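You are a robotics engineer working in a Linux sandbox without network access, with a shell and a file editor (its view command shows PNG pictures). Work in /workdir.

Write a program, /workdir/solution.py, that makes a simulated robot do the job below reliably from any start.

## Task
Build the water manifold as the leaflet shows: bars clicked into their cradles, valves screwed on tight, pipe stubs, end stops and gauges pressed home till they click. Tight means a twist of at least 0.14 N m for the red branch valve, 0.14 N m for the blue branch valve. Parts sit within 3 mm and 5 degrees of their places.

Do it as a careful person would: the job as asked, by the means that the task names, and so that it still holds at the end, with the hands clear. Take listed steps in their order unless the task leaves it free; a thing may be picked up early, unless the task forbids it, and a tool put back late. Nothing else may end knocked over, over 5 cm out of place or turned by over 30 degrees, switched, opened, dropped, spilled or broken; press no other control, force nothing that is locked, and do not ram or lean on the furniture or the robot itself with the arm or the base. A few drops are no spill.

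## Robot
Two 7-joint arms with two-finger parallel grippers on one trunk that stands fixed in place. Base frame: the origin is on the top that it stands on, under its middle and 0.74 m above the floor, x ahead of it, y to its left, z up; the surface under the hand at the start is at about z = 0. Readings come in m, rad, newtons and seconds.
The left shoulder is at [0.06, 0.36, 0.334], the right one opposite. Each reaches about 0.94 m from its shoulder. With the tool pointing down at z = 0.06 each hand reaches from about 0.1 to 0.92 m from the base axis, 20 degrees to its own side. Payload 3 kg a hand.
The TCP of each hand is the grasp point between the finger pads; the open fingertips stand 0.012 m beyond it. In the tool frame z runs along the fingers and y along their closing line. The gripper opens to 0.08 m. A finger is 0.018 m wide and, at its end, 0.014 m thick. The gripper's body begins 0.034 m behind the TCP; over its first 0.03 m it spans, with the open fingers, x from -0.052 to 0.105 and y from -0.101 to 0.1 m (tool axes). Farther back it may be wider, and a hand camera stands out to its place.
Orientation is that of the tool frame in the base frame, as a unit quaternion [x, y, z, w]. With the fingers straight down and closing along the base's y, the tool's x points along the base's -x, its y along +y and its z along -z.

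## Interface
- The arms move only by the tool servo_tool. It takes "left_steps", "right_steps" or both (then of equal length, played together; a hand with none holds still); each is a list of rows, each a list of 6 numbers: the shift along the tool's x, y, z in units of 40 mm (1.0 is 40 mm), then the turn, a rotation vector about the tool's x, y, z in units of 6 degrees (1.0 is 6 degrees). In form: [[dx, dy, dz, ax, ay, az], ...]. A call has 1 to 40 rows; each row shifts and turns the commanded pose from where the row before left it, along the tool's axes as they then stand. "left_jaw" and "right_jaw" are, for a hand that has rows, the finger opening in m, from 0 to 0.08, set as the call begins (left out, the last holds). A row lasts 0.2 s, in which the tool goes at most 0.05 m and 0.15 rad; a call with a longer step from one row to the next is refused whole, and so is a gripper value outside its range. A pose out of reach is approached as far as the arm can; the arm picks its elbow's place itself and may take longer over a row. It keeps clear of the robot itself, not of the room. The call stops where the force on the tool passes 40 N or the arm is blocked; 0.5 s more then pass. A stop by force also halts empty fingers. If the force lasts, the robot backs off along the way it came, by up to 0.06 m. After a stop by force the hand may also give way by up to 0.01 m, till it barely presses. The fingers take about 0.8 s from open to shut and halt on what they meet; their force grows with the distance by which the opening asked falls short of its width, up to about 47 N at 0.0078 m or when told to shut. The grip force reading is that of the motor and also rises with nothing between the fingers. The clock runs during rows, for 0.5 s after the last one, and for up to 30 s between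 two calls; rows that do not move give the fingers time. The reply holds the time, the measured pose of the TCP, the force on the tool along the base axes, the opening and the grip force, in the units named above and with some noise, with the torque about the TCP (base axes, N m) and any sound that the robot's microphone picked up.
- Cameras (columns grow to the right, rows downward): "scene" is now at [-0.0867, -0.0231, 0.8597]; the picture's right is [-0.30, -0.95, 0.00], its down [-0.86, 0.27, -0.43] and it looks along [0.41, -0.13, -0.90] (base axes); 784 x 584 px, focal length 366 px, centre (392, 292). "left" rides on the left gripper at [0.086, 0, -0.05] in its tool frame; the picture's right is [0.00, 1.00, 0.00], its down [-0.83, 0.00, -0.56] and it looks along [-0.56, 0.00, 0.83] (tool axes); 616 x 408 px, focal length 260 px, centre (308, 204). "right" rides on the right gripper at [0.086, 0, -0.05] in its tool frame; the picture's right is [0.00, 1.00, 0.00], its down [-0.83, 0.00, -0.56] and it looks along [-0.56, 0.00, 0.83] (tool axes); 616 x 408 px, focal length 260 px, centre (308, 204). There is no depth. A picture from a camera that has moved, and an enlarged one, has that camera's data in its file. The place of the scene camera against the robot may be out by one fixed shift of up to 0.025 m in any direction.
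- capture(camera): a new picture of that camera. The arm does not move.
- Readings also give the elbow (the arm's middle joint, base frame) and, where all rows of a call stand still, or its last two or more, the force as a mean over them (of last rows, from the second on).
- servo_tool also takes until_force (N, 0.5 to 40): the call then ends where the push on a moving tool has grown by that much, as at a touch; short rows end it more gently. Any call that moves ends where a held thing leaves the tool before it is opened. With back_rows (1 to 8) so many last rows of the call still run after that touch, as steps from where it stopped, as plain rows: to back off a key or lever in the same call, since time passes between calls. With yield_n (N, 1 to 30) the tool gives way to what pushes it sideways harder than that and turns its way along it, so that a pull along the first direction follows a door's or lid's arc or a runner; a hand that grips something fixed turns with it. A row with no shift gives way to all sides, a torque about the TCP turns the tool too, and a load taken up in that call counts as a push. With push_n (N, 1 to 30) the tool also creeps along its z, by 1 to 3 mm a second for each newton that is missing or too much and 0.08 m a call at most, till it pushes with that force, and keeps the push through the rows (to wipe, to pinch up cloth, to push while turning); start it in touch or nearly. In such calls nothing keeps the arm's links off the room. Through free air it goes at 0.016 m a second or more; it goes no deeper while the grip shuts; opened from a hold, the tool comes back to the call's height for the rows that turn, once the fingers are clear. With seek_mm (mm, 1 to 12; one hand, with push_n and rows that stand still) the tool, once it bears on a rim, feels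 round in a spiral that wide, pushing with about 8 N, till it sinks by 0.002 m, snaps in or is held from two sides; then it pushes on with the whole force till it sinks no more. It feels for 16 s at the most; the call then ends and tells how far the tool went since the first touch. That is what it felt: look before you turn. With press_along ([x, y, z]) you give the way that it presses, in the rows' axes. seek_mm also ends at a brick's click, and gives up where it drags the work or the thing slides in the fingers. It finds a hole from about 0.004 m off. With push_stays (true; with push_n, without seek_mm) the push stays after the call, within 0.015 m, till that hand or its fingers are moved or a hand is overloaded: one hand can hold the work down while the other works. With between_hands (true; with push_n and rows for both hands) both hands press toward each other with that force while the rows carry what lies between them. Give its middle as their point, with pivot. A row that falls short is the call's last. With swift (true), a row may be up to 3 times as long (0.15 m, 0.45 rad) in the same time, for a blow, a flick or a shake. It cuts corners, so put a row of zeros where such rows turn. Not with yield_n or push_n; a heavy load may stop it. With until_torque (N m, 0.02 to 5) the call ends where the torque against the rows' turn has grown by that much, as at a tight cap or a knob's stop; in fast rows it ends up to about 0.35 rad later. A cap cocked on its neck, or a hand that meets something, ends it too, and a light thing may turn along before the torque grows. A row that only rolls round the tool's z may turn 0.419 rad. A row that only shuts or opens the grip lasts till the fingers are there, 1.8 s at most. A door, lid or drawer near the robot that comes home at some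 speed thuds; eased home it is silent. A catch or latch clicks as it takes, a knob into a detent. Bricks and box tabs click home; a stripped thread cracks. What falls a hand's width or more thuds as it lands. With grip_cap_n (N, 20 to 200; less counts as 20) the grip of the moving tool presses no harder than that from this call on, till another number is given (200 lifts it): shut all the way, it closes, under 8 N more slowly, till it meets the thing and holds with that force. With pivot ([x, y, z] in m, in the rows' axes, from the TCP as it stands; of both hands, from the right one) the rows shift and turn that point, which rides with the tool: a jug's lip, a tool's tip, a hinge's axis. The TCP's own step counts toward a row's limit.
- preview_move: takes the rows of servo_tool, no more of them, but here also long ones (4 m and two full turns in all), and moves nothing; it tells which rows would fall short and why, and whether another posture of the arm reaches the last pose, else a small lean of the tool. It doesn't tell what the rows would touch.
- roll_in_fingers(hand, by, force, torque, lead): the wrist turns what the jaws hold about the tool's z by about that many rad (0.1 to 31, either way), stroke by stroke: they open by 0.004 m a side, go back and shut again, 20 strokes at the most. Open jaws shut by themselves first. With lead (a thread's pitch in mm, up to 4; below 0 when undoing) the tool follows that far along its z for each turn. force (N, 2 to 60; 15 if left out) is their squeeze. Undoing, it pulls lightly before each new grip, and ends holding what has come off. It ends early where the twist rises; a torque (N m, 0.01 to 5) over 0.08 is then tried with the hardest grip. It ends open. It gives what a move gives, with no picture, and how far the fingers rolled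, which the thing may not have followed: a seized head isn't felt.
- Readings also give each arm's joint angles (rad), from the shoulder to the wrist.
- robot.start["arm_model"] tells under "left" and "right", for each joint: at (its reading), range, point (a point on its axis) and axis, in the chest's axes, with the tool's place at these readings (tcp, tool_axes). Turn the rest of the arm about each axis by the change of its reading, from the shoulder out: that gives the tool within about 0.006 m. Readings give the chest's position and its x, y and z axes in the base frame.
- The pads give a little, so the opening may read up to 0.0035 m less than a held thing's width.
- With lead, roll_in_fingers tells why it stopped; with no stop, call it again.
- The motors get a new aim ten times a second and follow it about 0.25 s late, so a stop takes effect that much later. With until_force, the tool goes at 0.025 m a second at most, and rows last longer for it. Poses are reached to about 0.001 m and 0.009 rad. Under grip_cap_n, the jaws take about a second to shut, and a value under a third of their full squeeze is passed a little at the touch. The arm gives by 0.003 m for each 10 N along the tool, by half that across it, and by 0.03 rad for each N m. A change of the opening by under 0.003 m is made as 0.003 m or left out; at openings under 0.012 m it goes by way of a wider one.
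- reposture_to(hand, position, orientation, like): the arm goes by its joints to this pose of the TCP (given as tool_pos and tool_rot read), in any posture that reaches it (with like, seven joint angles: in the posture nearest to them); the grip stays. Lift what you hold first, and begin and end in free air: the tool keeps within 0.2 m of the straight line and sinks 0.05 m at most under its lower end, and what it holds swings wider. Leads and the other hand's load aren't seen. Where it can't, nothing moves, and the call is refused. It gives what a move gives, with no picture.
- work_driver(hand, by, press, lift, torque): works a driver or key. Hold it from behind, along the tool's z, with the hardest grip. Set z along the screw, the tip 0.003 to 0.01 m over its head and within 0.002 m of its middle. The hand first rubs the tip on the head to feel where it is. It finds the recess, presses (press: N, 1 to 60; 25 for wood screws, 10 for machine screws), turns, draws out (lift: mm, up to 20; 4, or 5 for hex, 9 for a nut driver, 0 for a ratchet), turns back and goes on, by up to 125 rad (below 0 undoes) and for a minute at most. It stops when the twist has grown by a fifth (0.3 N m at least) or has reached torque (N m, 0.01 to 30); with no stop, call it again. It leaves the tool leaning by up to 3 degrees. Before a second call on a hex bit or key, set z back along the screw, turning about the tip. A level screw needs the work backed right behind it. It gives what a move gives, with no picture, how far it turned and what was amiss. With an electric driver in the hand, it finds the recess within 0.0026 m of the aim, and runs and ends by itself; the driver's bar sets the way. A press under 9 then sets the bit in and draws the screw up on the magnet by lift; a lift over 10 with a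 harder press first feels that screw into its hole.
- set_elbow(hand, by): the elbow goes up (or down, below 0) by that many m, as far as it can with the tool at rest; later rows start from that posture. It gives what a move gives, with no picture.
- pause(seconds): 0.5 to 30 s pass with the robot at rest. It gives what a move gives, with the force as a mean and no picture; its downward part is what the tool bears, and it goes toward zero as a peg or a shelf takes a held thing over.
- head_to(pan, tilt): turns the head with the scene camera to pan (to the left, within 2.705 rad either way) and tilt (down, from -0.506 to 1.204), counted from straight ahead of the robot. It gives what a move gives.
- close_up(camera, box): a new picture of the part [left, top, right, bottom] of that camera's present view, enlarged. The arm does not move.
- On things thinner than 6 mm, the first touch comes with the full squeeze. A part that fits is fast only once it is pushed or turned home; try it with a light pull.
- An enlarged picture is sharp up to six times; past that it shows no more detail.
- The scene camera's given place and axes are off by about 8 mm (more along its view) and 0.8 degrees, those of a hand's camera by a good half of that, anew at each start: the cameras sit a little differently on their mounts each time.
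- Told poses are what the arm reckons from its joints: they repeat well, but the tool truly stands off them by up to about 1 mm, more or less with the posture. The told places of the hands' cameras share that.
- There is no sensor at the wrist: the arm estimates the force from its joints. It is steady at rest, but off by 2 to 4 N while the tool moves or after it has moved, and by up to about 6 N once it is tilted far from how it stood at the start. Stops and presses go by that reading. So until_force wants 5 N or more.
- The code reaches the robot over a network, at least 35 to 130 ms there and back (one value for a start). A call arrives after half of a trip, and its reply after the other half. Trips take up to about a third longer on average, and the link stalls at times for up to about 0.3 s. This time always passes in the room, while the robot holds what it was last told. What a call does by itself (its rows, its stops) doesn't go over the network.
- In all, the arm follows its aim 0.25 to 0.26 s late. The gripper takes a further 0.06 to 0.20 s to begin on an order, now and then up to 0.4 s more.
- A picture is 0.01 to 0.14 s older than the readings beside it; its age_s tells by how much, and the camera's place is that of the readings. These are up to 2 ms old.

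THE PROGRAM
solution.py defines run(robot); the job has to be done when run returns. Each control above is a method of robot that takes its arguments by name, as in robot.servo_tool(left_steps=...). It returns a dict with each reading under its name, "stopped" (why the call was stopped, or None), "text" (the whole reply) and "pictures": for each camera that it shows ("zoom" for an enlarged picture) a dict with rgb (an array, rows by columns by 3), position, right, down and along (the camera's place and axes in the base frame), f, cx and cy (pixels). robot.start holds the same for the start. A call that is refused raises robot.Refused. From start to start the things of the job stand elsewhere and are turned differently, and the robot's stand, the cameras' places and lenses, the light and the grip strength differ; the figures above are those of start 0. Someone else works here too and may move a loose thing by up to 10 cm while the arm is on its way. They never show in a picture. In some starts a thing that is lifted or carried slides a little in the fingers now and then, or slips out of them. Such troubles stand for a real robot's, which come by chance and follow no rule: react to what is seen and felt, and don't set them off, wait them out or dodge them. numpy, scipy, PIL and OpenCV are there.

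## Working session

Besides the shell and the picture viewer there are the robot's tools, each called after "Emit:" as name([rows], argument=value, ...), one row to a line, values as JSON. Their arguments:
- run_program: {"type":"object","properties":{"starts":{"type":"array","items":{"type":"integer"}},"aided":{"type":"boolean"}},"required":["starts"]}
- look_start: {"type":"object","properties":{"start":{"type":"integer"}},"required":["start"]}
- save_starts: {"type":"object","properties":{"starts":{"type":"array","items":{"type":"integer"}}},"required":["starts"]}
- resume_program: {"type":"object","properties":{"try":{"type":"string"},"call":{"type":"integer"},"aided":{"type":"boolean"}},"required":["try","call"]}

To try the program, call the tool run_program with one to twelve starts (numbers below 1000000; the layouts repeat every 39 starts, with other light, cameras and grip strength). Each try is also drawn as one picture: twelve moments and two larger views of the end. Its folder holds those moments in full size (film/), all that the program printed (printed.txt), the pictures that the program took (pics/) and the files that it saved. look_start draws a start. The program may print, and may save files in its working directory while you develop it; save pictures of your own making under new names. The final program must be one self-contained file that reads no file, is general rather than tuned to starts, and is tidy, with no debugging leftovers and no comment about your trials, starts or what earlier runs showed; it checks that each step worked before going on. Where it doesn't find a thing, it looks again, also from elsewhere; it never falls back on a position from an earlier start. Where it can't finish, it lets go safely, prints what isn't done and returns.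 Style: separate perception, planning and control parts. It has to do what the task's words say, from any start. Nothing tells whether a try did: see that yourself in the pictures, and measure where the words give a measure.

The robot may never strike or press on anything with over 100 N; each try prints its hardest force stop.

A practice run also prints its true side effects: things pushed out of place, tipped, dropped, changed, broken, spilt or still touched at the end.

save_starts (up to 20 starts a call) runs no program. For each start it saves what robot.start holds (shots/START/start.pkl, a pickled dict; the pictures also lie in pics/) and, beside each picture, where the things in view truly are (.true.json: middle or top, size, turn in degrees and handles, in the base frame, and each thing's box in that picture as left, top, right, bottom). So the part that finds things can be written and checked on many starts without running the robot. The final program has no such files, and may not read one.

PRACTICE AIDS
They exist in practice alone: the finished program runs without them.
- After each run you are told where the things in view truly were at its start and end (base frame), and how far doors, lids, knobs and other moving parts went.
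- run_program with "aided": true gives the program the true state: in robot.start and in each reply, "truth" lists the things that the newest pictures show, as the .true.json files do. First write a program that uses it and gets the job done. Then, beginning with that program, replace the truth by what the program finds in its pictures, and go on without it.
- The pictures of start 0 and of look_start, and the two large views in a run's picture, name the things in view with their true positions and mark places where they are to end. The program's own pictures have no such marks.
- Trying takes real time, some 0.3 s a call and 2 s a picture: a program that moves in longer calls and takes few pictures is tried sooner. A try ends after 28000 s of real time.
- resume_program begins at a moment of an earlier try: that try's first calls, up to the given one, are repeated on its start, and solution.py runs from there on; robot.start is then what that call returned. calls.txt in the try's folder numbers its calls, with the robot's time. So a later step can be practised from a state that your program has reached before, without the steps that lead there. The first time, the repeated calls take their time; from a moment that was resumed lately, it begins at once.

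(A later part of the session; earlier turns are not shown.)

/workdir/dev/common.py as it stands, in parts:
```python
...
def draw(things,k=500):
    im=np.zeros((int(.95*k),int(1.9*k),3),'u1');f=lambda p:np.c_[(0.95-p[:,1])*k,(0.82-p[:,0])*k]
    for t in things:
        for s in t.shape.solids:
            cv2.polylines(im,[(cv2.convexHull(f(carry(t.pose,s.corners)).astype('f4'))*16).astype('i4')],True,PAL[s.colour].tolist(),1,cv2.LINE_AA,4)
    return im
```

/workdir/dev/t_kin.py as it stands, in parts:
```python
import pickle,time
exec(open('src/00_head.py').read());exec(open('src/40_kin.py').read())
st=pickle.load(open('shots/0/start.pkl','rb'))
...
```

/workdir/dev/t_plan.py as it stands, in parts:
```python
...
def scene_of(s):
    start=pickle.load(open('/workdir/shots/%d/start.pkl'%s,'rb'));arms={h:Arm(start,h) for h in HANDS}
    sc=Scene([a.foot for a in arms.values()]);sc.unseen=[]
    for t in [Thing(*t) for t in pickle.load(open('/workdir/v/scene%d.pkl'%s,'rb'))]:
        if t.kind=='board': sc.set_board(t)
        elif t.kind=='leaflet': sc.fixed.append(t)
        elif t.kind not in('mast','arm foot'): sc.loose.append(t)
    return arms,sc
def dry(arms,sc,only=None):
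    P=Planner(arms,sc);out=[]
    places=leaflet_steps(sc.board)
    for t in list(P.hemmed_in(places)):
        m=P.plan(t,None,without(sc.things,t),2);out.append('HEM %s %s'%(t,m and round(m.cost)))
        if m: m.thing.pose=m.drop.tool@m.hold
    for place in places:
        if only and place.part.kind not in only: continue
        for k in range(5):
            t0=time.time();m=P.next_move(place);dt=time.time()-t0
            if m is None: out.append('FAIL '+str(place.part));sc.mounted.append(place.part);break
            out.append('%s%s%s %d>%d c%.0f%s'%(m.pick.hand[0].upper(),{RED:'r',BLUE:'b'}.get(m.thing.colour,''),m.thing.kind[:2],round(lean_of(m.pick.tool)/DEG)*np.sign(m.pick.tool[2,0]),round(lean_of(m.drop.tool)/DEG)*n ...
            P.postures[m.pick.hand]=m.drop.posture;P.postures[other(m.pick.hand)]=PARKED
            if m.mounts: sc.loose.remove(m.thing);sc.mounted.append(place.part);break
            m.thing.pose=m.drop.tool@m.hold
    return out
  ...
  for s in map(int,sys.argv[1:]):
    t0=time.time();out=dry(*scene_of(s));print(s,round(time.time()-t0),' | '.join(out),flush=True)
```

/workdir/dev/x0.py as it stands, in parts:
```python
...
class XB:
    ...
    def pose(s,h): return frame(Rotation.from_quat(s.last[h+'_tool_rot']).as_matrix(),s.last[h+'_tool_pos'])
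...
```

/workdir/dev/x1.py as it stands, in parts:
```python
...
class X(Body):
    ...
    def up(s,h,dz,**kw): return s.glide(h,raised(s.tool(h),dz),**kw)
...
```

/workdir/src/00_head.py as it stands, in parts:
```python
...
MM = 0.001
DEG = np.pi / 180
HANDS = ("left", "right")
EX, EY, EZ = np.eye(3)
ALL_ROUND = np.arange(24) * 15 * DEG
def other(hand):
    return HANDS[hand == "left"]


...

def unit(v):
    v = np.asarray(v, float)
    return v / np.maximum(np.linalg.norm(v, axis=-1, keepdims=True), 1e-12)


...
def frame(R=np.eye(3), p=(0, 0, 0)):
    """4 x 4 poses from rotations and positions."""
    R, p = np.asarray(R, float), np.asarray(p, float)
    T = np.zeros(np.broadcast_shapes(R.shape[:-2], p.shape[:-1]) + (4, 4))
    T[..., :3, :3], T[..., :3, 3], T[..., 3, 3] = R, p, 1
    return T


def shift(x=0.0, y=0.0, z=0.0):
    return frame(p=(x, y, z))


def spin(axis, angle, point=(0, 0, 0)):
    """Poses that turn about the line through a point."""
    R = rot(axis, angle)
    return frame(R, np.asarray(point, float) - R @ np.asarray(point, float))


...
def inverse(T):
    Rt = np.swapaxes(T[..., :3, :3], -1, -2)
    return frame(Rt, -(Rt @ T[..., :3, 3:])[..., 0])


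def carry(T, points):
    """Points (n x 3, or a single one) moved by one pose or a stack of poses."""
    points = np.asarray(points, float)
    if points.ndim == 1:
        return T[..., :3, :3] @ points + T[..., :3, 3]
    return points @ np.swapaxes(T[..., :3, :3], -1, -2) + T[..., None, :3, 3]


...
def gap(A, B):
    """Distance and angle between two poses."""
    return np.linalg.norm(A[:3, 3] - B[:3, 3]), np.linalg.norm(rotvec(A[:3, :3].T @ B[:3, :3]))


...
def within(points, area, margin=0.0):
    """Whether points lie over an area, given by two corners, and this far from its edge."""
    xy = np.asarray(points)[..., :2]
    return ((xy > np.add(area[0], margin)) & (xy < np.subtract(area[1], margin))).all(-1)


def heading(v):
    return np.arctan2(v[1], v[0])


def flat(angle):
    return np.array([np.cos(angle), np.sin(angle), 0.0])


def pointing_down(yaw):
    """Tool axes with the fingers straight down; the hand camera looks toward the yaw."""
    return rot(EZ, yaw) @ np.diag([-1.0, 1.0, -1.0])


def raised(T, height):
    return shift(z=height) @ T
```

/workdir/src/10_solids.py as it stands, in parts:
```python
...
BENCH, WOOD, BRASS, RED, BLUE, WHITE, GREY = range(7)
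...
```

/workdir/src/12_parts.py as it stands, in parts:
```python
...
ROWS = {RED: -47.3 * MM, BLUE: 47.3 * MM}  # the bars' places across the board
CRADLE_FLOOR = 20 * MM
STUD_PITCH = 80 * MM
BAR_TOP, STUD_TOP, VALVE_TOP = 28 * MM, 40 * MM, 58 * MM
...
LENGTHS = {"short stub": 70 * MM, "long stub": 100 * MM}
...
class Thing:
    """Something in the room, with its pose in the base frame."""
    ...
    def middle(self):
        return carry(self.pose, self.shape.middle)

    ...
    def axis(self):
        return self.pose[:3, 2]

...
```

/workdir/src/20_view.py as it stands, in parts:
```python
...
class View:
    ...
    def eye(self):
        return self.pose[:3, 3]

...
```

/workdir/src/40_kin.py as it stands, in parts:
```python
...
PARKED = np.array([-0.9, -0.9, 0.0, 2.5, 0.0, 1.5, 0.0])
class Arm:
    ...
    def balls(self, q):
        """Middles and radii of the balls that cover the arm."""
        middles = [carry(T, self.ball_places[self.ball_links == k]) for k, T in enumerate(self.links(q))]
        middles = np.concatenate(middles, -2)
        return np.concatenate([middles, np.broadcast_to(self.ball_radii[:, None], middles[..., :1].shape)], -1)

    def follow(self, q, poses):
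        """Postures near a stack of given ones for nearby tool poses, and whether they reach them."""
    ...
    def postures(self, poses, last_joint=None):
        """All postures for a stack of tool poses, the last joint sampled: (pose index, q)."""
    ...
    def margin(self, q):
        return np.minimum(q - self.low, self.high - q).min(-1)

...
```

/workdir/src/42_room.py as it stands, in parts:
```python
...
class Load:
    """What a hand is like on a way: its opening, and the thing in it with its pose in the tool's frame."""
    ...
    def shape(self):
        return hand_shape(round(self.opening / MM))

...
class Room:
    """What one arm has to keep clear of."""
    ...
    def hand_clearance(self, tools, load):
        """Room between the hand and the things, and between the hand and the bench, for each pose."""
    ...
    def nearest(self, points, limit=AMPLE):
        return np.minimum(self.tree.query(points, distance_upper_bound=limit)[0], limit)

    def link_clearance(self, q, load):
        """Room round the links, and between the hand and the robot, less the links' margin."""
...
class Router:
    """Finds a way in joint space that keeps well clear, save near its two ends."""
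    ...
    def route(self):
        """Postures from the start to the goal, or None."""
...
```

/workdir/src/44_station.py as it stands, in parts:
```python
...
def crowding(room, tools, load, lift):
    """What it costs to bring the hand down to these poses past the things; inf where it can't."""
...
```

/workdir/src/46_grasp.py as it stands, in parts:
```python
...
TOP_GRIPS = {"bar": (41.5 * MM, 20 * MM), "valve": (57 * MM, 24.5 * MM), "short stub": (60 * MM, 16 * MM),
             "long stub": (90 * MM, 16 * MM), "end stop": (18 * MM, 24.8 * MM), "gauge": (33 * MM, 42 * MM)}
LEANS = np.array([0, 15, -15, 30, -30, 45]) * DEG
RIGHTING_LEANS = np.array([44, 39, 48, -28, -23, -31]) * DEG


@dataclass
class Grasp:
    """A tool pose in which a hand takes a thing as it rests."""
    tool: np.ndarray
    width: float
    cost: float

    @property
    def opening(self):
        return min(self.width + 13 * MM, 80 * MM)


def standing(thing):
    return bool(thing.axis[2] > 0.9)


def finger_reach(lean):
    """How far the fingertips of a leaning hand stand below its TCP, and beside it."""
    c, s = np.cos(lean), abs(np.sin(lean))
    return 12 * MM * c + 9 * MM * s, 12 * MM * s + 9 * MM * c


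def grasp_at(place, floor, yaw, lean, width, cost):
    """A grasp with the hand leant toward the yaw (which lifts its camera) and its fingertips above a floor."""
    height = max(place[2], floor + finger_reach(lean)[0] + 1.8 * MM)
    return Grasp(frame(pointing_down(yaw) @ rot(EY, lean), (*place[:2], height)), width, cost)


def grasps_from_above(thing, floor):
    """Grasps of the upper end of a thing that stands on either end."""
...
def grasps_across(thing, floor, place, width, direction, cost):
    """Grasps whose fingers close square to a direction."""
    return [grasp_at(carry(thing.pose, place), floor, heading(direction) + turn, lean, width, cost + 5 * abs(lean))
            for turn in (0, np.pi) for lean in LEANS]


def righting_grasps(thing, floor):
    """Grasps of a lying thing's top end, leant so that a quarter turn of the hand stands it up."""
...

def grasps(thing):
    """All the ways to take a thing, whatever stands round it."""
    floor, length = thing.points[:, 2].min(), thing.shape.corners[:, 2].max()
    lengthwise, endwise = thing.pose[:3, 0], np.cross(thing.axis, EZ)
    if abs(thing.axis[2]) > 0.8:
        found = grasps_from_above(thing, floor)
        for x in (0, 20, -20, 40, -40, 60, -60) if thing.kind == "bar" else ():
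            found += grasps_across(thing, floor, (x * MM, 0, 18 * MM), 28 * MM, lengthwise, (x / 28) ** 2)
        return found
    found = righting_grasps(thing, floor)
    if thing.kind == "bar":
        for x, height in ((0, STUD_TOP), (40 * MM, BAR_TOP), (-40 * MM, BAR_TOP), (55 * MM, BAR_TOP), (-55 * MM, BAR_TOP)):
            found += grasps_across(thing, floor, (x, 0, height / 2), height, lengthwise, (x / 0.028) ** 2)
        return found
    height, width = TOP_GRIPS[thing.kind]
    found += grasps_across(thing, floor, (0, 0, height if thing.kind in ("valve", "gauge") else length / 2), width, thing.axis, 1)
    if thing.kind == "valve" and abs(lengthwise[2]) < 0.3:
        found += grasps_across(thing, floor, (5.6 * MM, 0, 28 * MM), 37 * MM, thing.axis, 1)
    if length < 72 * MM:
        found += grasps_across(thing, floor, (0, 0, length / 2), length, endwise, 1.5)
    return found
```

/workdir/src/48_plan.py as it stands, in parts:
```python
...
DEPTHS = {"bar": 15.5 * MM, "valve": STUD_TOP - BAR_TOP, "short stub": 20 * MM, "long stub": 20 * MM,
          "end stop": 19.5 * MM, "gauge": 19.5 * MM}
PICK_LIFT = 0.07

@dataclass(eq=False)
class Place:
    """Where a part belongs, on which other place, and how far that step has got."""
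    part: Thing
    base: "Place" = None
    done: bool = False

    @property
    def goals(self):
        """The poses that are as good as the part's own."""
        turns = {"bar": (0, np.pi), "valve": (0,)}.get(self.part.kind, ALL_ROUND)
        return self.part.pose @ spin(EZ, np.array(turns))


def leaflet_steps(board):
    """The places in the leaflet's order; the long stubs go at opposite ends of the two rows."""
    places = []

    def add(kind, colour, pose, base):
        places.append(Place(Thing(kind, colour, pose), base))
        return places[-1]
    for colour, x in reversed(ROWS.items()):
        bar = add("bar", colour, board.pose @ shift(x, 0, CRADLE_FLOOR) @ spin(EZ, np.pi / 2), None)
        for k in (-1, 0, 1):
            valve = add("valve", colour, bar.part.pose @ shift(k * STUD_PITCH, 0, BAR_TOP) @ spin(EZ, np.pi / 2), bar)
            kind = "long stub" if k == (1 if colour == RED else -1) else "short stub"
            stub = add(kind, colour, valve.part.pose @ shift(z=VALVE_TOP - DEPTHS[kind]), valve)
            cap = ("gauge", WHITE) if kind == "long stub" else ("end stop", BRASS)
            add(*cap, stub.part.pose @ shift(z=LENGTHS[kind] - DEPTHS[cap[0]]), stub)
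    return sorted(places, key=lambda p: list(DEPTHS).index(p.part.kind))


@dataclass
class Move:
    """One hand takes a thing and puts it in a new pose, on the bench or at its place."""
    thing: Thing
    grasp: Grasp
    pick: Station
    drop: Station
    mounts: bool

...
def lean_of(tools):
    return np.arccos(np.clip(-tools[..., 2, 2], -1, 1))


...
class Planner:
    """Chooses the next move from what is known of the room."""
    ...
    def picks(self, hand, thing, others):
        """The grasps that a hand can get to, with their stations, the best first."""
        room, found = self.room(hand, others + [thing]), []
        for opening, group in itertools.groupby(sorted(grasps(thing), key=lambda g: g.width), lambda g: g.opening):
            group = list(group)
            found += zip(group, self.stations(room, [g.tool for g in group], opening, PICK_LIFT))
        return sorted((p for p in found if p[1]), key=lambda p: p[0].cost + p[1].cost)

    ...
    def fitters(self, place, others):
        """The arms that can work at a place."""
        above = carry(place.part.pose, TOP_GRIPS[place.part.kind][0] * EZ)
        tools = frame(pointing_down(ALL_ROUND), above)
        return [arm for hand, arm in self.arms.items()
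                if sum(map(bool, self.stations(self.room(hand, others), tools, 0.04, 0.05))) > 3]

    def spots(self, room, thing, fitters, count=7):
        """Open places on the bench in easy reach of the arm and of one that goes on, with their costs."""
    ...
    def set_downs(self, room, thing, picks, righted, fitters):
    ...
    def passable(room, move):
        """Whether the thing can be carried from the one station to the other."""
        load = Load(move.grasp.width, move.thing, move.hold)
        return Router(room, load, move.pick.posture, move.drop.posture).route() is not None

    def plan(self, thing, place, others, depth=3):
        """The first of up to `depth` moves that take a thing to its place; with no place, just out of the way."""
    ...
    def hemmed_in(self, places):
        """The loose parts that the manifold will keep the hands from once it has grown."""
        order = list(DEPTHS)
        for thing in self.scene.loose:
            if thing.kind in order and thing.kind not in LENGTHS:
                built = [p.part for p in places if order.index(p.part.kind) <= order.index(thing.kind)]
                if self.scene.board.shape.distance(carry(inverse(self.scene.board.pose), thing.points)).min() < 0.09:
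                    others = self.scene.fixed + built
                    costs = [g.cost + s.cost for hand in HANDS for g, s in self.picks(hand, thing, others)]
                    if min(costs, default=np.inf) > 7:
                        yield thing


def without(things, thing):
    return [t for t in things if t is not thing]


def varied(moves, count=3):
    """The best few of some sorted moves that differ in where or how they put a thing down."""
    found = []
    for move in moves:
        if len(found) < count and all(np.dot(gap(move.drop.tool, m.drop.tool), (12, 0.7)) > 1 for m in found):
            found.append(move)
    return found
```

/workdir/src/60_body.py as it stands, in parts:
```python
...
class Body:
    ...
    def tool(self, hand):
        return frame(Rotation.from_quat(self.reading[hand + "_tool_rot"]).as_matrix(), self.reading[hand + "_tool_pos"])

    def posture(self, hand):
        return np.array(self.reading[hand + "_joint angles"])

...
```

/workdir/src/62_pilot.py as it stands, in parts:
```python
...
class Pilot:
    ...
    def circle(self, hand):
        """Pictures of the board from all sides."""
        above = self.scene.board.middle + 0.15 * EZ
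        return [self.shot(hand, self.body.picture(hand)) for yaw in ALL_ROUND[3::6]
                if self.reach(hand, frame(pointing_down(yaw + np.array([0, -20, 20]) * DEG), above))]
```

View /workdir/v/m.png

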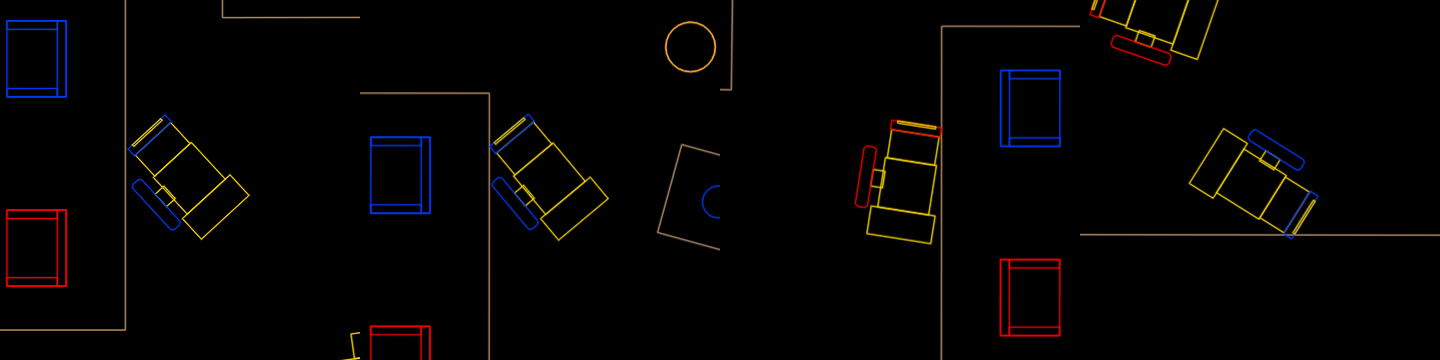

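```bash
cd /workdir && python3 - <<'E'
def sub(p,a,b,n=1):
    s=open(p).read();assert a in s,(p,a);open(p,'w').write(s.replace(a,b,n))
p='src/46_grasp.py'
sub(p,'''    if thing.kind == "valve" and abs(lengthwise[2]) < 0.3:
        found += grasps_across(thing, floor, (5.6 * MM, 0, 28 * MM), 37 * MM, thing.axis, 1)
    if length < 72 * MM:
        found += grasps_across(thing, floor, (0, 0, length / 2), length, endwise, 1.5)
''','''    if thing.kind == "valve":
        found += grasps_across(thing, floor, (0, 0, 1.5 * MM), 31 * MM, thing.axis, 2)
        if abs(lengthwise[2]) < 0.3:
            found += grasps_across(thing, floor, (5.6 * MM, 0, 28 * MM), 37 * MM, thing.axis, 1)
    for aside in (0, 4 * MM, -4 * MM) if length < 72 * MM else ():
        place = length / 2 * EZ + aside * endwise @ thing.pose[:3, :3]
        found += grasps_across(thing, floor, place, length, endwise, 1.5 + 200 * abs(aside))
''')
p='src/48_plan.py'
sub(p,"if thing.kind in order and thing.kind not in LENGTHS:","if thing.kind in (\"valve\", \"end stop\", \"gauge\"):")
E
python3 dev/t_plan.py 6 13 0 1 2 > v/a.txt 2>&1 & python3 dev/t_plan.py 9 3 4 5 > v/b.txt 2>&1; wait; cat v/a.txt v/b.txt | sed 's/ 0>0//g; s/| [LR][rb]\?\(sh\|lo\|en\|ga\) c[0-9] //g'
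```

```text
6 66 HEM blue valve 9 | Rbba -31>59 c10~ | Rbba c2 | Lrba c11 t9 | Rbva 44>-46 c5~ | Rbva c3 | Rbva c4~ | Rbva 44>-46 c4~ | Rbva c2 | Lbva 39>-51 c11~ | Lbva c2 | Lrva c3 | Lrva -30>60 c9~ | Lrva c2 | Lrva 39>-51 c10 t9~ | Lrva c2 | Rga c2
13 102 HEM blue valve 8 | FAIL blue bar | Lrba c5 | Rbva -30>60 c14~ | Rbva c4 | Rbva 44>-46 c5~ | Rbva c3 | Rbva 39>-51 c8~ | Rbva c2 | Rrva c4 t9~ | Lrva c5~ | Rrva 44>-46 c5~ | Rrva c8 | Lrva 44>-46 c7~ | Lrva c2 | Lrva -30>60 c11~ | Lrva c2 | Ren c4~ | Rga c5
0 61 HEM blue valve 7 | Rbba c5 | Lrba c6 | Rbva 44>-46 c7~ | Rbva c3 | Rbva 44>-46 c5~ | Rbva c2 | Lbva 44>-46 c4~ | Lbva c2 | Lrva c4~ | Rrva c5 t9~ | Rrva 44>-46 c5~ | Rrva 15>15 c8 | Lrva 44>-46 c5~ | Lrva c2 | FAIL red valve | Len -30>-30 c13 | Rga c2
1 100 Rbba 15>15 c11~ | Rbba 48>-42 c5~ | Rbba c4 | Lrba c5 | Rbva c4~ | Rbva 39>-51 c10~ | Rbva c4 | Rbva c5~ | Rbva 39>-51 c10~ | Rbva c4 | Rbva 44>-46 c5~ | Rbva c2 | Lrva c3 | Lrva c4 t18~ | Lrva -31>59 c10~ | Lrva c2 | Lrva 44>-46 c5~ | Lrva c2 | Rbsh 15>15 c5 | Rbsh 15>15 c5 | Ren c3~ | Ren 39>-51 c17 | Rga c5
2 69 Rbva c7~ | FAIL blue bar | Rrba c4 | Rbva -31>59 c9~ | Rbva c2 | Rbva -31>59 c8~ | Rbva c2 | Rbva 44>-46 c5~ | Rbva c2 | Lrva c5 | Lrva c5~ | Rrva 45>45 c10~ | Rrva 44>-46 c5~ | Rrva c3 | Lrva -30>60 c10~ | Lrva c2 | Rga c2
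9 123 HEM blue valve 11 | Rbba 48>-42 c7~ | Rbba c7 | Lrba c5 | Rbva 44>-46 c6~ | Rbva c4 | Rbva c4 t10~ | Rbva 39>-51 c6~ | Rbva c4 | Rbva -30>60 c10~ | Rbva c2 | Rrva c7 t9~ | Lrva 44>-46 c5~ | Lrva c3 | Rrva c5 t19~ | Rrva 44>-46 c5 t8~ | Lrva c5 | Rrva 44>-46 c5~ | Rrva c6 t10~ | Ren c3~ | Rga c5
3 83 Rbba 48>-42 c10~ | Rbba c4 | Lrba c4 | Rbva c6~ | Rbva 44>-46 c5~ | Rbva c4 | Rbva c6~ | Rbva -30>60 c11~ | Rbva c4 | Rbva 44>-46 c5~ | Rbva c3 | Lrva 44>-46 c7~ | Lrva c3 | Lrva c4~ | Lrva -30>60 c10~ | Lrva c2 | Rrva 44>-46 c8~ | Lrva c5 | Ren -30>-30 c11 | Ren c4~ | Rga c5
4 146 Lbba c4 t13~ | Lbba 48>-42 c6~ | Lbba c4 | Lrba c7 | Rbva c7 t25~ | Rbva 44>-46 c5~ | Lbva c3 | Rbva 44>-46 c5~ | Rbva c2 | Rbva 39>-51 c5~ | Rbva c3 | Lrva c4 t8~ | Lrva c5 t16~ | Lrva 44>-46 c5 t9~ | Lrva c5 | Lrva 44>-46 c5~ | Lrva -15>-15 c7 | FAIL red valve t9~ | Lrlo c3~ | Len 15>15 c5 | Len 39>-51 c13 | Rga -15>-15 c8
5 71 HEM red valve 5 | Rbba 48>-42 c6~ | Rbba c2 | Rrba c5 | Lbva c7 t8~ | Rbva c4~ | Rbva 39>-51 c6~ | Rbva c3 | Lbva 44>-46 c7~ | Lbva c2 | Rbva 39>-51 c9~ | Rbva c2 | Lrva c4 t8~ | Lrva 39>-51 c7~ | Lrva c2 | Lrva 39>-51 c8~ | Lrva c2 | FAIL red valve | Len -15>-15 c6 | Rga c2
```

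```bash
cd /workdir && cat > dev/t_dbg2.py <<'E'
from t_plan import *
ims=[]
for s in(13,2):
    arms,sc=scene_of(s);P=Planner(arms,sc);places=leaflet_steps(sc.board);place=places[0]
    for t in list(P.hemmed_in(places)):
        m=P.plan(t,None,without(sc.things,t),2);m.thing.pose=m.drop.tool@m.hold
    t=[t for t in sc.loose if (t.kind,t.colour)==('bar',BLUE)][0];others=without(sc.things,t);im=draw(sc.things,500)
    for h in HANDS:
        room=P.room(h,others);pk=P.picks(h,t,others);r=P.room(h,sc.things);cr=np.array([crowding(r,g.tool[None],Load(g.opening),PICK_LIFT)[0] for g in grasps(t)])
        print(s,h,'free',np.isfinite(cr).sum(),'/',len(cr),'picks',[(round(g.width*1e3),round(lean_of(g.tool)/DEG),round(g.cost+st.cost)) for g,st in pk[:6]],len(pk))
        f=P.fitters(place,others)
        for rr in(True,False):
            sd=P.set_downs(room,t,pk,rr,f);print('   ',rr,len(sd),[(m.drop.tool[:2,3].round(2),P.passable(room,m)) for m in varied(sd)])
        for sp,c in P.spots(room,t,f): cv2.circle(im,(int((0.95-sp[1])*500),int((0.82-sp[0])*500)),4,(0,255,0) if h=='left' else (0,0,255),-1)
    ims.append(im)
cv2.imwrite('v/m.png',np.hstack(ims))
E
python3 dev/t_dbg2.py | sed 's/np.float64//g'
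```

```text
13 left free 21 / 66 picks [] 0
    True 0 []
    False 0 []
13 right free 21 / 66 picks [(28, 0, 6), (28, 0, 6), (40, 0, 6), (40, 15, 7), (40, 15, 7), (40, 0, 7)] 15
    True 0 []
    False 68 [(array([ 0.24, -0.72]), True), (array([ 0.24, -0.72]), True), (array([ 0.48, -0.12]), True)]
2 left free 0 / 66 picks [] 0
    True 0 []
    False 0 []
2 right free 0 / 66 picks [] 0
    True 0 []
    False 0 []
```

View /workdir/v/m.png

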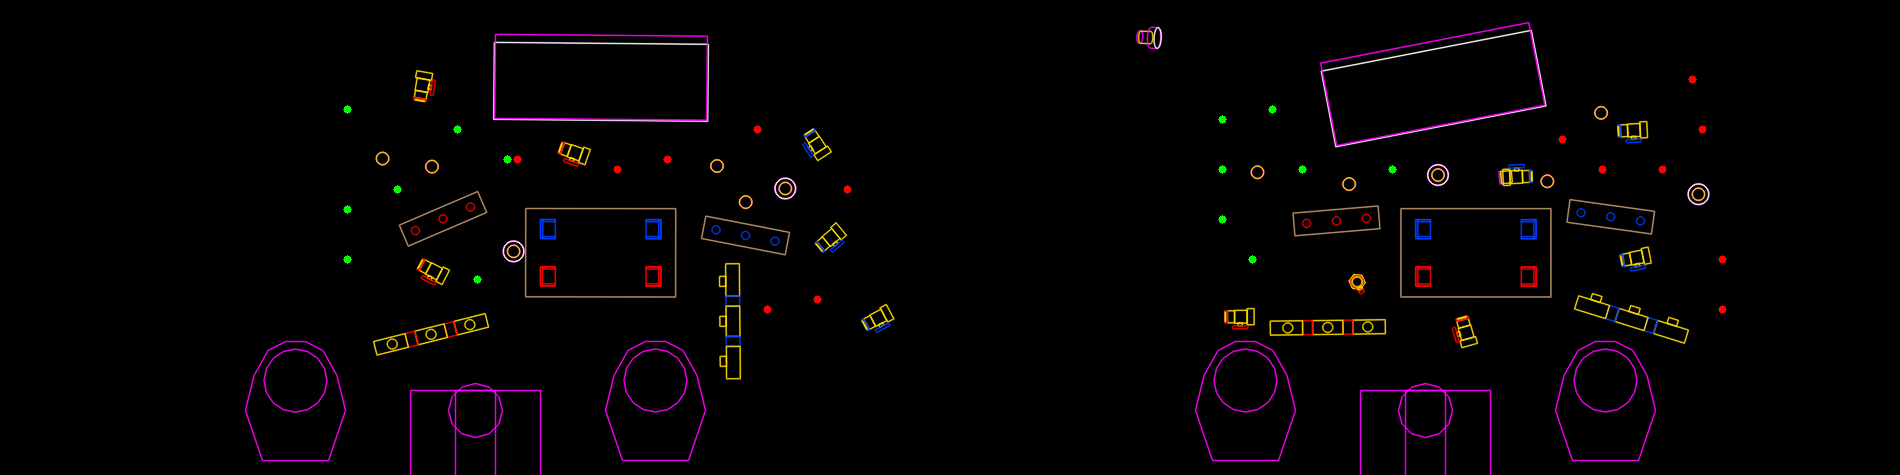

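```bash
cd /workdir && python3 - <<'E'
def sub(p,a,b,n=1):
    s=open(p).read();assert a in s,(p,a);open(p,'w').write(s.replace(a,b,n))
p='src/46_grasp.py'
sub(p,'''RIGHTING_LEANS = np.array([44, 39, 48, -28, -23, -31]) * DEG
''','''RIGHTING_LEANS = np.array([44, 39, 48, -28, -23, -31]) * DEG
TIP_GAP = 2.2 * MM  # the fingertips keep this far above what a thing rests on
''')
sub(p,'finger_reach(lean)[0] + 1.8 * MM','finger_reach(lean)[0] + TIP_GAP')
sub(p,'''    cost: float

    @property
    def opening''','''    cost: float
    lifts: bool = True  # if not, it is only good for sliding the thing

    @property
    def opening''')
s=open(p).read()
a=s.index('def grasps(thing)')
s=s[:a]+'''def bar_grasps(bar, floor):
    found = grasps_from_above(bar, floor) if standing(bar) else righting_grasps(bar, floor)
    for x in np.array([0, 20, -20, 40, -40, 55, -55, 80, -80, 103, -103]) * MM:
        from_stud = abs((x + STUD_PITCH / 2) % STUD_PITCH - STUD_PITCH / 2)
        width = STUD_TOP if from_stud < 12 * MM and not standing(bar) else BAR_TOP
        place = (x, 0, 18 * MM if standing(bar) else width / 2)
        if standing(bar) or not 5 * MM < from_stud < 22 * MM:
            for grasp in grasps_across(bar, floor, place, width, bar.pose[:3, 0], min(x / 0.028, 2.5) ** 2):
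                grasp.lifts = abs(x) < 0.06
                found.append(grasp)
    return found


def grasps(thing):
    """All the ways to take a thing, whatever stands round it."""
    floor, length = thing.points[:, 2].min(), thing.shape.corners[:, 2].max()
    if thing.kind == "bar":
        return bar_grasps(thing, floor)
    if abs(thing.axis[2]) > 0.8:
        return grasps_from_above(thing, floor)
    height, width = TOP_GRIPS[thing.kind]
    found = righting_grasps(thing, floor)
    place = (0, 0, height if thing.kind in ("valve", "gauge") else length / 2)
    found += grasps_across(thing, floor, place, width, thing.axis, 1)
    if thing.kind == "valve":
        found += grasps_across(thing, floor, (0, 0, 1.5 * MM), 31 * MM, thing.axis, 2)
        if abs(thing.pose[2, 0]) < 0.3:
            found += grasps_across(thing, floor, (5.6 * MM, 0, 28 * MM), 37 * MM, thing.axis, 1)
    sideways = np.cross(thing.axis, EZ)
    for aside in (0, 4 * MM, -4 * MM) if length < 72 * MM else ():
        place = length / 2 * EZ + aside * sideways @ thing.pose[:3, :3]
        found += grasps_across(thing, floor, place, length, sideways, 1.5 + 200 * abs(aside))
    return found
'''
s=s.replace("min(x / 0.028, 2.5) ** 2","min(abs(x) / 0.028, 2.5) ** 2")
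open(p,'w').write(s)

p='src/48_plan.py'
s=open(p).read()
a=s.index('@dataclass\nclass Move')
s=s[:a]+'''@dataclass
class Move:
    """One hand takes a thing and leaves it in a new pose; `way` is "mount", "carry" or "slide"."""
    thing: Thing
    grasp: Grasp
    pick: Station
    drop: Station
    way: str

    def __post_init__(self):
        self.hand = self.pick.hand
        self.hold = inverse(self.grasp.tool) @ self.thing.pose
        self.target = self.drop.tool @ self.hold
        self.cost = self.grasp.cost + self.pick.cost + self.drop.cost


def lean_of(tools):
    return np.arccos(np.clip(-tools[..., 2, 2], -1, 1))


def unreadiness(pose):
    """How many quarter turns it takes to stand a thing up."""
    return int(pose[2, 2] < 0.8) + int(pose[2, 2] < -0.8)


def varied(moves, count=3):
    """The best few of some moves that differ in where or how they leave a thing."""
    found = []
    for move in sorted(moves, key=lambda m: m.cost):
        if len(found) < count and all(np.dot(gap(move.target, m.target), (12, 0.7)) > 1 for m in found):
            found.append(move)
    return found


def rested(thing, grasp, righted):
    """The tool pose that sets a thing down on the origin, turned toward upright or as it was; None if none does."""
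    turn = np.eye(4)
    if righted and thing.axis[2] < -0.8:
        turn = spin(grasp.tool[:3, 1], -80 * DEG * np.sign(grasp.tool[2, 0]))
    elif righted:
        turn = spin(unit(np.cross(thing.axis, EZ)), np.arccos(thing.axis[2]))
    turn = spin(EZ, -heading((turn @ grasp.tool)[:3, 1])) @ turn
    tool, bottom = turn @ grasp.tool, carry(turn, thing.points)[:, 2].min()
    fall = max(bottom + TIP_GAP - carry(tool, Load(grasp.opening).shape.corners)[:, 2].min(), 0)
    stands = thing.kind != "end stop" and not unreadiness(turn @ thing.pose)
    if fall > (1 if stands else 6) * MM or abs(tool[2, 1]) > 0.1 or lean_of(tool) > 70 * DEG:
        return None
    return shift(*-carry(turn, thing.middle)[:2], fall - bottom) @ tool


class Workspace:
    """What one hand can do with one thing among the others."""

    def __init__(self, planner, hand, thing, others):
        self.planner, self.hand, self.thing, self.others = planner, hand, thing, others
        self.room = planner.room(hand, others)

    @functools.cached_property
    def picks(self):
        """The grasps that the hand can get to, with their stations, the best first."""
        room, found = self.planner.room(self.hand, self.others + [self.thing]), []
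        for opening, group in itertools.groupby(sorted(grasps(self.thing), key=lambda g: g.width), lambda g: g.opening):
            group = list(group)
            found += zip(group, self.planner.stations(room, [g.tool for g in group], opening, PICK_LIFT))
        return sorted((p for p in found if p[1]), key=lambda p: p[0].cost + p[1].cost)

    def moves(self, options, lift, way):
        """Moves for a list of options, each a grasp, its station, the tool pose to end in, and a cost."""
        found = []
        for opening in {option[0].opening for option in options}:
            group = [option for option in options if option[0].opening == opening]
            drops = self.planner.stations(self.room, [option[2] for option in group], opening, lift)
            for (grasp, pick, _, cost), drop in zip(group, drops):
                if drop:
                    drop.cost += cost
                    found.append(Move(self.thing, grasp, pick, drop, way))
        return found

    def mountings(self, place, most_lean):
        options = [(grasp, pick, tool, 5 * lean_of(tool)) for grasp, pick in self.picks if grasp.lifts
                   for tool in place.goals @ inverse(self.thing.pose) @ grasp.tool
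                   if lean_of(tool) < most_lean and abs(tool[2, 1]) < 0.1]
        return sorted(self.moves(options[:150], DEPTHS[self.thing.kind] + 0.03, "mount"), key=lambda m: m.cost)[:2]

    def spots(self, fitters, count=8):
        """Open places in easy reach of this arm and of one that goes on from there, with their costs."""
        def stretch(arm):
            return ((np.linalg.norm(grid - arm.foot[:2], axis=1) - 0.45) / 0.2) ** 2
        scene = self.planner.scene
        grid = np.stack(np.meshgrid(*(np.arange(a, b, 0.02) for a, b in zip(*scene.bench))), -1).reshape(-1, 2)
        grid = grid[within(grid, scene.bench, 0.09) & (grid[:, 0] > 0.17)]
        free = KDTree(self.room.points[:, :2]).query(grid)[0]
        cost = 4 * np.exp(-(free - 0.04) / 0.04) + np.linalg.norm(grid - self.thing.middle[:2], axis=1)
        cost += stretch(self.room.arm) + np.min([stretch(arm) for arm in fitters or [self.room.arm]], axis=0)
        cost[free < 0.04] = np.inf
        found = []
        while len(found) < count and np.isfinite(cost.min()):
            found.append((np.r_[grid[cost.argmin()], 0], cost.min()))
            cost[np.linalg.norm(grid - found[-1][0][:2], axis=1) < 0.09] = np.inf
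        if self.thing.kind == "bar" and fitters:
            found += [(carry(scene.board.pose, (0, y, BOARD_TOP)), 2.0) for y in (0, 0.04, -0.04)]
        return found

    def set_downs(self, righted, fitters):
        rests = [(grasp, pick, rested(self.thing, grasp, righted)) for grasp, pick in self.picks if grasp.lifts]
        rests = [(*r, 15 * max(lean_of(r[2]) - 56 * DEG, 0)) for r in rests if r[2] is not None]
        options, spots = [], self.spots(fitters) if rests else []
        for grasp, pick, rest, steep in sorted(rests, key=lambda r: r[0].cost + r[1].cost + r[3])[:4]:
            points = Load(grasp.opening, self.thing, inverse(grasp.tool) @ self.thing.pose).points
            for (spot, cost), yaw in itertools.product(spots, ALL_ROUND[::2]):
                tool = shift(*spot) @ spin(EZ, yaw) @ rest
                placed = carry(tool, points)
                free = self.room.nearest(placed[placed[:, 2] > spot[2] * 2.2], 0.06).min()
                if free > 0.012 and within(placed, self.room.bench, 0.04).all():
                    options.append((grasp, pick, tool, steep + cost + 2 * np.exp(-(free - 0.012) / 0.015)))
        return varied(self.moves(options, 0.05, "carry"))

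    def slides(self):
        """Moves that pull the thing along the bench into the open."""
        options, arm = [], self.room.arm
        for grasp, pick in self.picks[:2]:
            load = Load(grasp.width, self.thing, inverse(grasp.tool) @ self.thing.pose)
            low = pick.posture[None]
            for height in np.linspace(PICK_LIFT, 0, 4):
                low, _ = arm.follow(low, raised(grasp.tool, height)[None])
            steps = np.array([(d * flat(a), turn) for d in (0.05, 0.1, 0.16) for a in ALL_ROUND[::2]
                              for turn in (0, 0.5, -0.5)], dtype=object)
            offsets, turns = np.stack(steps[:, 0]), steps[:, 1].astype(float)
            q, ok = np.repeat(low, len(steps), 0), np.ones(len(steps), bool)
            least = min(self.room.nearest(self.thing.points).min() - 1 * MM, 6 * MM)
            for share in np.linspace(0, 1, 13)[1:]:
                tools = frame(p=share * offsets) @ spin(EZ, share * turns, grasp.tool[:3, 3]) @ grasp.tool
                q, reached = arm.follow(q, tools)
                points = carry(tools, load.points)
                free = self.room.nearest(points).min(1)
                ok &= reached & (arm.margin(q) > 0.02) & (self.room.link_clearance(q, load) > 0) & (free > least)
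                ok &= (self.room.hand_clearance(tools, load)[0] > 2 * MM) & within(points, self.room.bench, 0.02).all(1)
            options += [(grasp, pick, tool, 4 * np.exp(-room / 0.015)) for tool, room in zip(tools[ok], free[ok])]
        return varied(self.moves(options, 0.05, "slide"), 4)

    def passable(self, move):
        """Whether the thing can be taken from the one station to the other."""
        load = Load(move.grasp.width, move.thing, move.hold)
        return move.way == "slide" or Router(self.room, load, move.pick.posture, move.drop.posture).route() is not None


class Planner:
    """Chooses the next move from what is known of the room."""

    def __init__(self, arms, scene):
        self.arms, self.scene, self.shunned = arms, scene, []
        self.postures = {hand: PARKED for hand in HANDS}

    def room(self, hand, things):
        return Room(self.arms[hand], things, self.arms[other(hand)].balls(PARKED), self.scene.bench)

    def stations(self, room, tools, opening, lift):
        """Stations for some tool poses; those near ones that did not work out cost more."""
        found = stations(room, np.array(tools).reshape(-1, 4, 4), Load(opening), lift, self.postures[room.arm.hand])
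        for station, bad in itertools.product(filter(None, found), self.shunned):
            distance, angle = gap(station.tool, bad.tool)
            station.cost += 3 * (station.hand == bad.hand and distance < 0.03 and angle < 0.5)
        return found

    def over(self, point, others, opening, lift=0.05):
        """For each hand, its stations that point straight down at a point."""
        tools = frame(pointing_down(ALL_ROUND), point)
        return {hand: list(filter(None, self.stations(self.room(hand, others), tools, opening, lift))) for hand in HANDS}

    def fitters(self, place, others):
        """The arms that can work at a place."""
        found = self.over(carry(place.part.pose, TOP_GRIPS[place.part.kind][0] * EZ), others, 0.04)
        return [self.arms[hand] for hand in HANDS if len(found[hand]) > 3]

    def plan(self, thing, place, others, spare):
        """The first move of a thing's way to its place, with up to `spare` moves that only shift it.

        Without a place, the thing is just put out of the way.
        """
        spaces = {hand: Workspace(self, hand, thing, others) for hand in HANDS}

        def first(moves_of, left=None):
            for move in sorted((m for space in spaces.values() for m in moves_of(space)), key=lambda m: m.cost):
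                if spaces[move.hand].passable(move) and (left is None or not place or self.plan(
                        Thing(thing.kind, thing.colour, move.target), place, others, left)):
                    return move
            return None
        heavy = thing.kind in ("bar", "valve")
        move = place and first(lambda space: space.mountings(place, (31 if heavy else 63) * DEG))
        if move or (standing(thing) and not spare):
            return move
        fitters = self.fitters(place, others) if place else []
        if not standing(thing) and thing.kind not in LENGTHS:
            move = first(lambda space: space.set_downs(True, fitters), spare)
        if not move and place and thing.kind == "bar":
            move = first(lambda space: space.mountings(place, 63 * DEG))
        if not move and spare:
            move = first(lambda space: space.set_downs(False, fitters), spare - 1) or first(Workspace.slides, spare - 1)
        return move

    def next_move(self, place):
        """A move for the handiest part of the right kind, else one that clears a neighbour away."""
        parts = [t for t in self.scene.loose if (t.kind, t.colour) == (place.part.kind, place.part.colour)]
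        parts.sort(key=lambda t: (unreadiness(t.pose), np.linalg.norm(t.middle - place.part.middle)))
        neighbours = [t for t in self.scene.loose if t.kind != "rack" and not t.racked and t not in parts and any(
            np.linalg.norm(t.middle - part.middle) < 0.06 + part.shape.radius + t.shape.radius for part in parts)]
        tries = [(t, place, spare) for spare in (0, 1, 2) for t in parts] + [(t, None, 1) for t in neighbours]
        moves = (self.plan(thing, goal, without(self.scene.things, thing), spare) for thing, goal, spare in tries)
        return next(filter(None, moves), None)

    def hemmed_in(self, places):
        """The loose parts by the board that the manifold will keep the hands from, once it has grown."""
        board, order = self.scene.board, list(DEPTHS)
        for thing in [t for t in self.scene.loose if t.kind in ("valve", "end stop", "gauge")]:
            if board.shape.distance(carry(inverse(board.pose), thing.points)).min() < 0.09:
                built = self.scene.fixed + [p.part for p in places if order.index(p.part.kind) <= order.index(thing.kind)]
                if not any(g.cost + s.cost < 8 for hand in HANDS for g, s in Workspace(self, hand, thing, built).picks):
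                    yield thing
'''
open(p,'w').write(s)
sub('src/00_head.py','''def unit(v):''','''def without(things, thing):
    return [t for t in things if t is not thing]


def unit(v):''')
sub('src/12_parts.py','CRADLE_FLOOR = 20 * MM','BOARD_TOP, CRADLE_FLOOR = 12 * MM, 20 * MM')
p='dev/t_plan.py'
sub(p,"without(sc.things,t),2)","without(sc.things,t),1)")
sub(p,"('' if m.mounts else '~')","{'mount':'','carry':'~','slide':' SLIDE'}[m.way]")
sub(p,"if m.mounts: sc","if m.way=='mount': sc")
sub(p,"out=dry(*scene_of(s))","out=dry(*scene_of(s),only=os.environ.get('ONLY','').split(',') if 'ONLY' in os.environ else None)")
E
export ONLY=bar; python3 dev/t_plan.py 2 6 7 8 9 10 11 > v/a.txt 2>&1 & python3 dev/t_plan.py 13 0 1 3 4 5 12 > v/b.txt 2>&1; wait; cat v/a.txt v/b.txt | sed 's/ 0>0//g'
```

```text
2 18 Rbba -15>-15 c15 t9 SLIDE | Rbba 44>-46 c9~ | Rbba c2 | Rrba c4
6 13 Rbba -28>62 c11~ | Rbba c2 | Lrba c11
7 20 Rbba 44>-46 c11~ | Rbba c4 | Lrba c5 t11
8 20 Rbba 15>15 c9 t9~ | Rbba 48>-42 c7~ | Rbba c4 | Lrba c4
9 14 HEM blue valve 11 | Rbba 48>-42 c7~ | Rbba c5 | Lrba c5
10 8 Rbba 48>-42 c6~ | Rbba c4 | Lrba c3
11 14 Rbba 48>-42 c7~ | Rbba c5 | Rrba c5
13 26 HEM blue valve 8 | Rbba c9 t11~ | Rbba 44>-46 c8~ | Rbba c4 | Lrba c5
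0 11 HEM blue valve 7 | Rbba c5 | Lrba c6
1 17 Rbba 15>15 c11~ | Rbba 48>-42 c6~ | Rbba c4 | Lrba c5
3 8 Rbba 44>-46 c10~ | Rbba c4 | Lrba c4
4 25 Lbba c4 t9~ | Lbba -28>62 c13~ | Lbba c4 | Lrba c8
5 8 Rbba 48>-42 c6~ | Rbba c2 | Rrba c5
12 15 Rbba 48>-42 c8~ | Rbba c4 | Lrba c5
```

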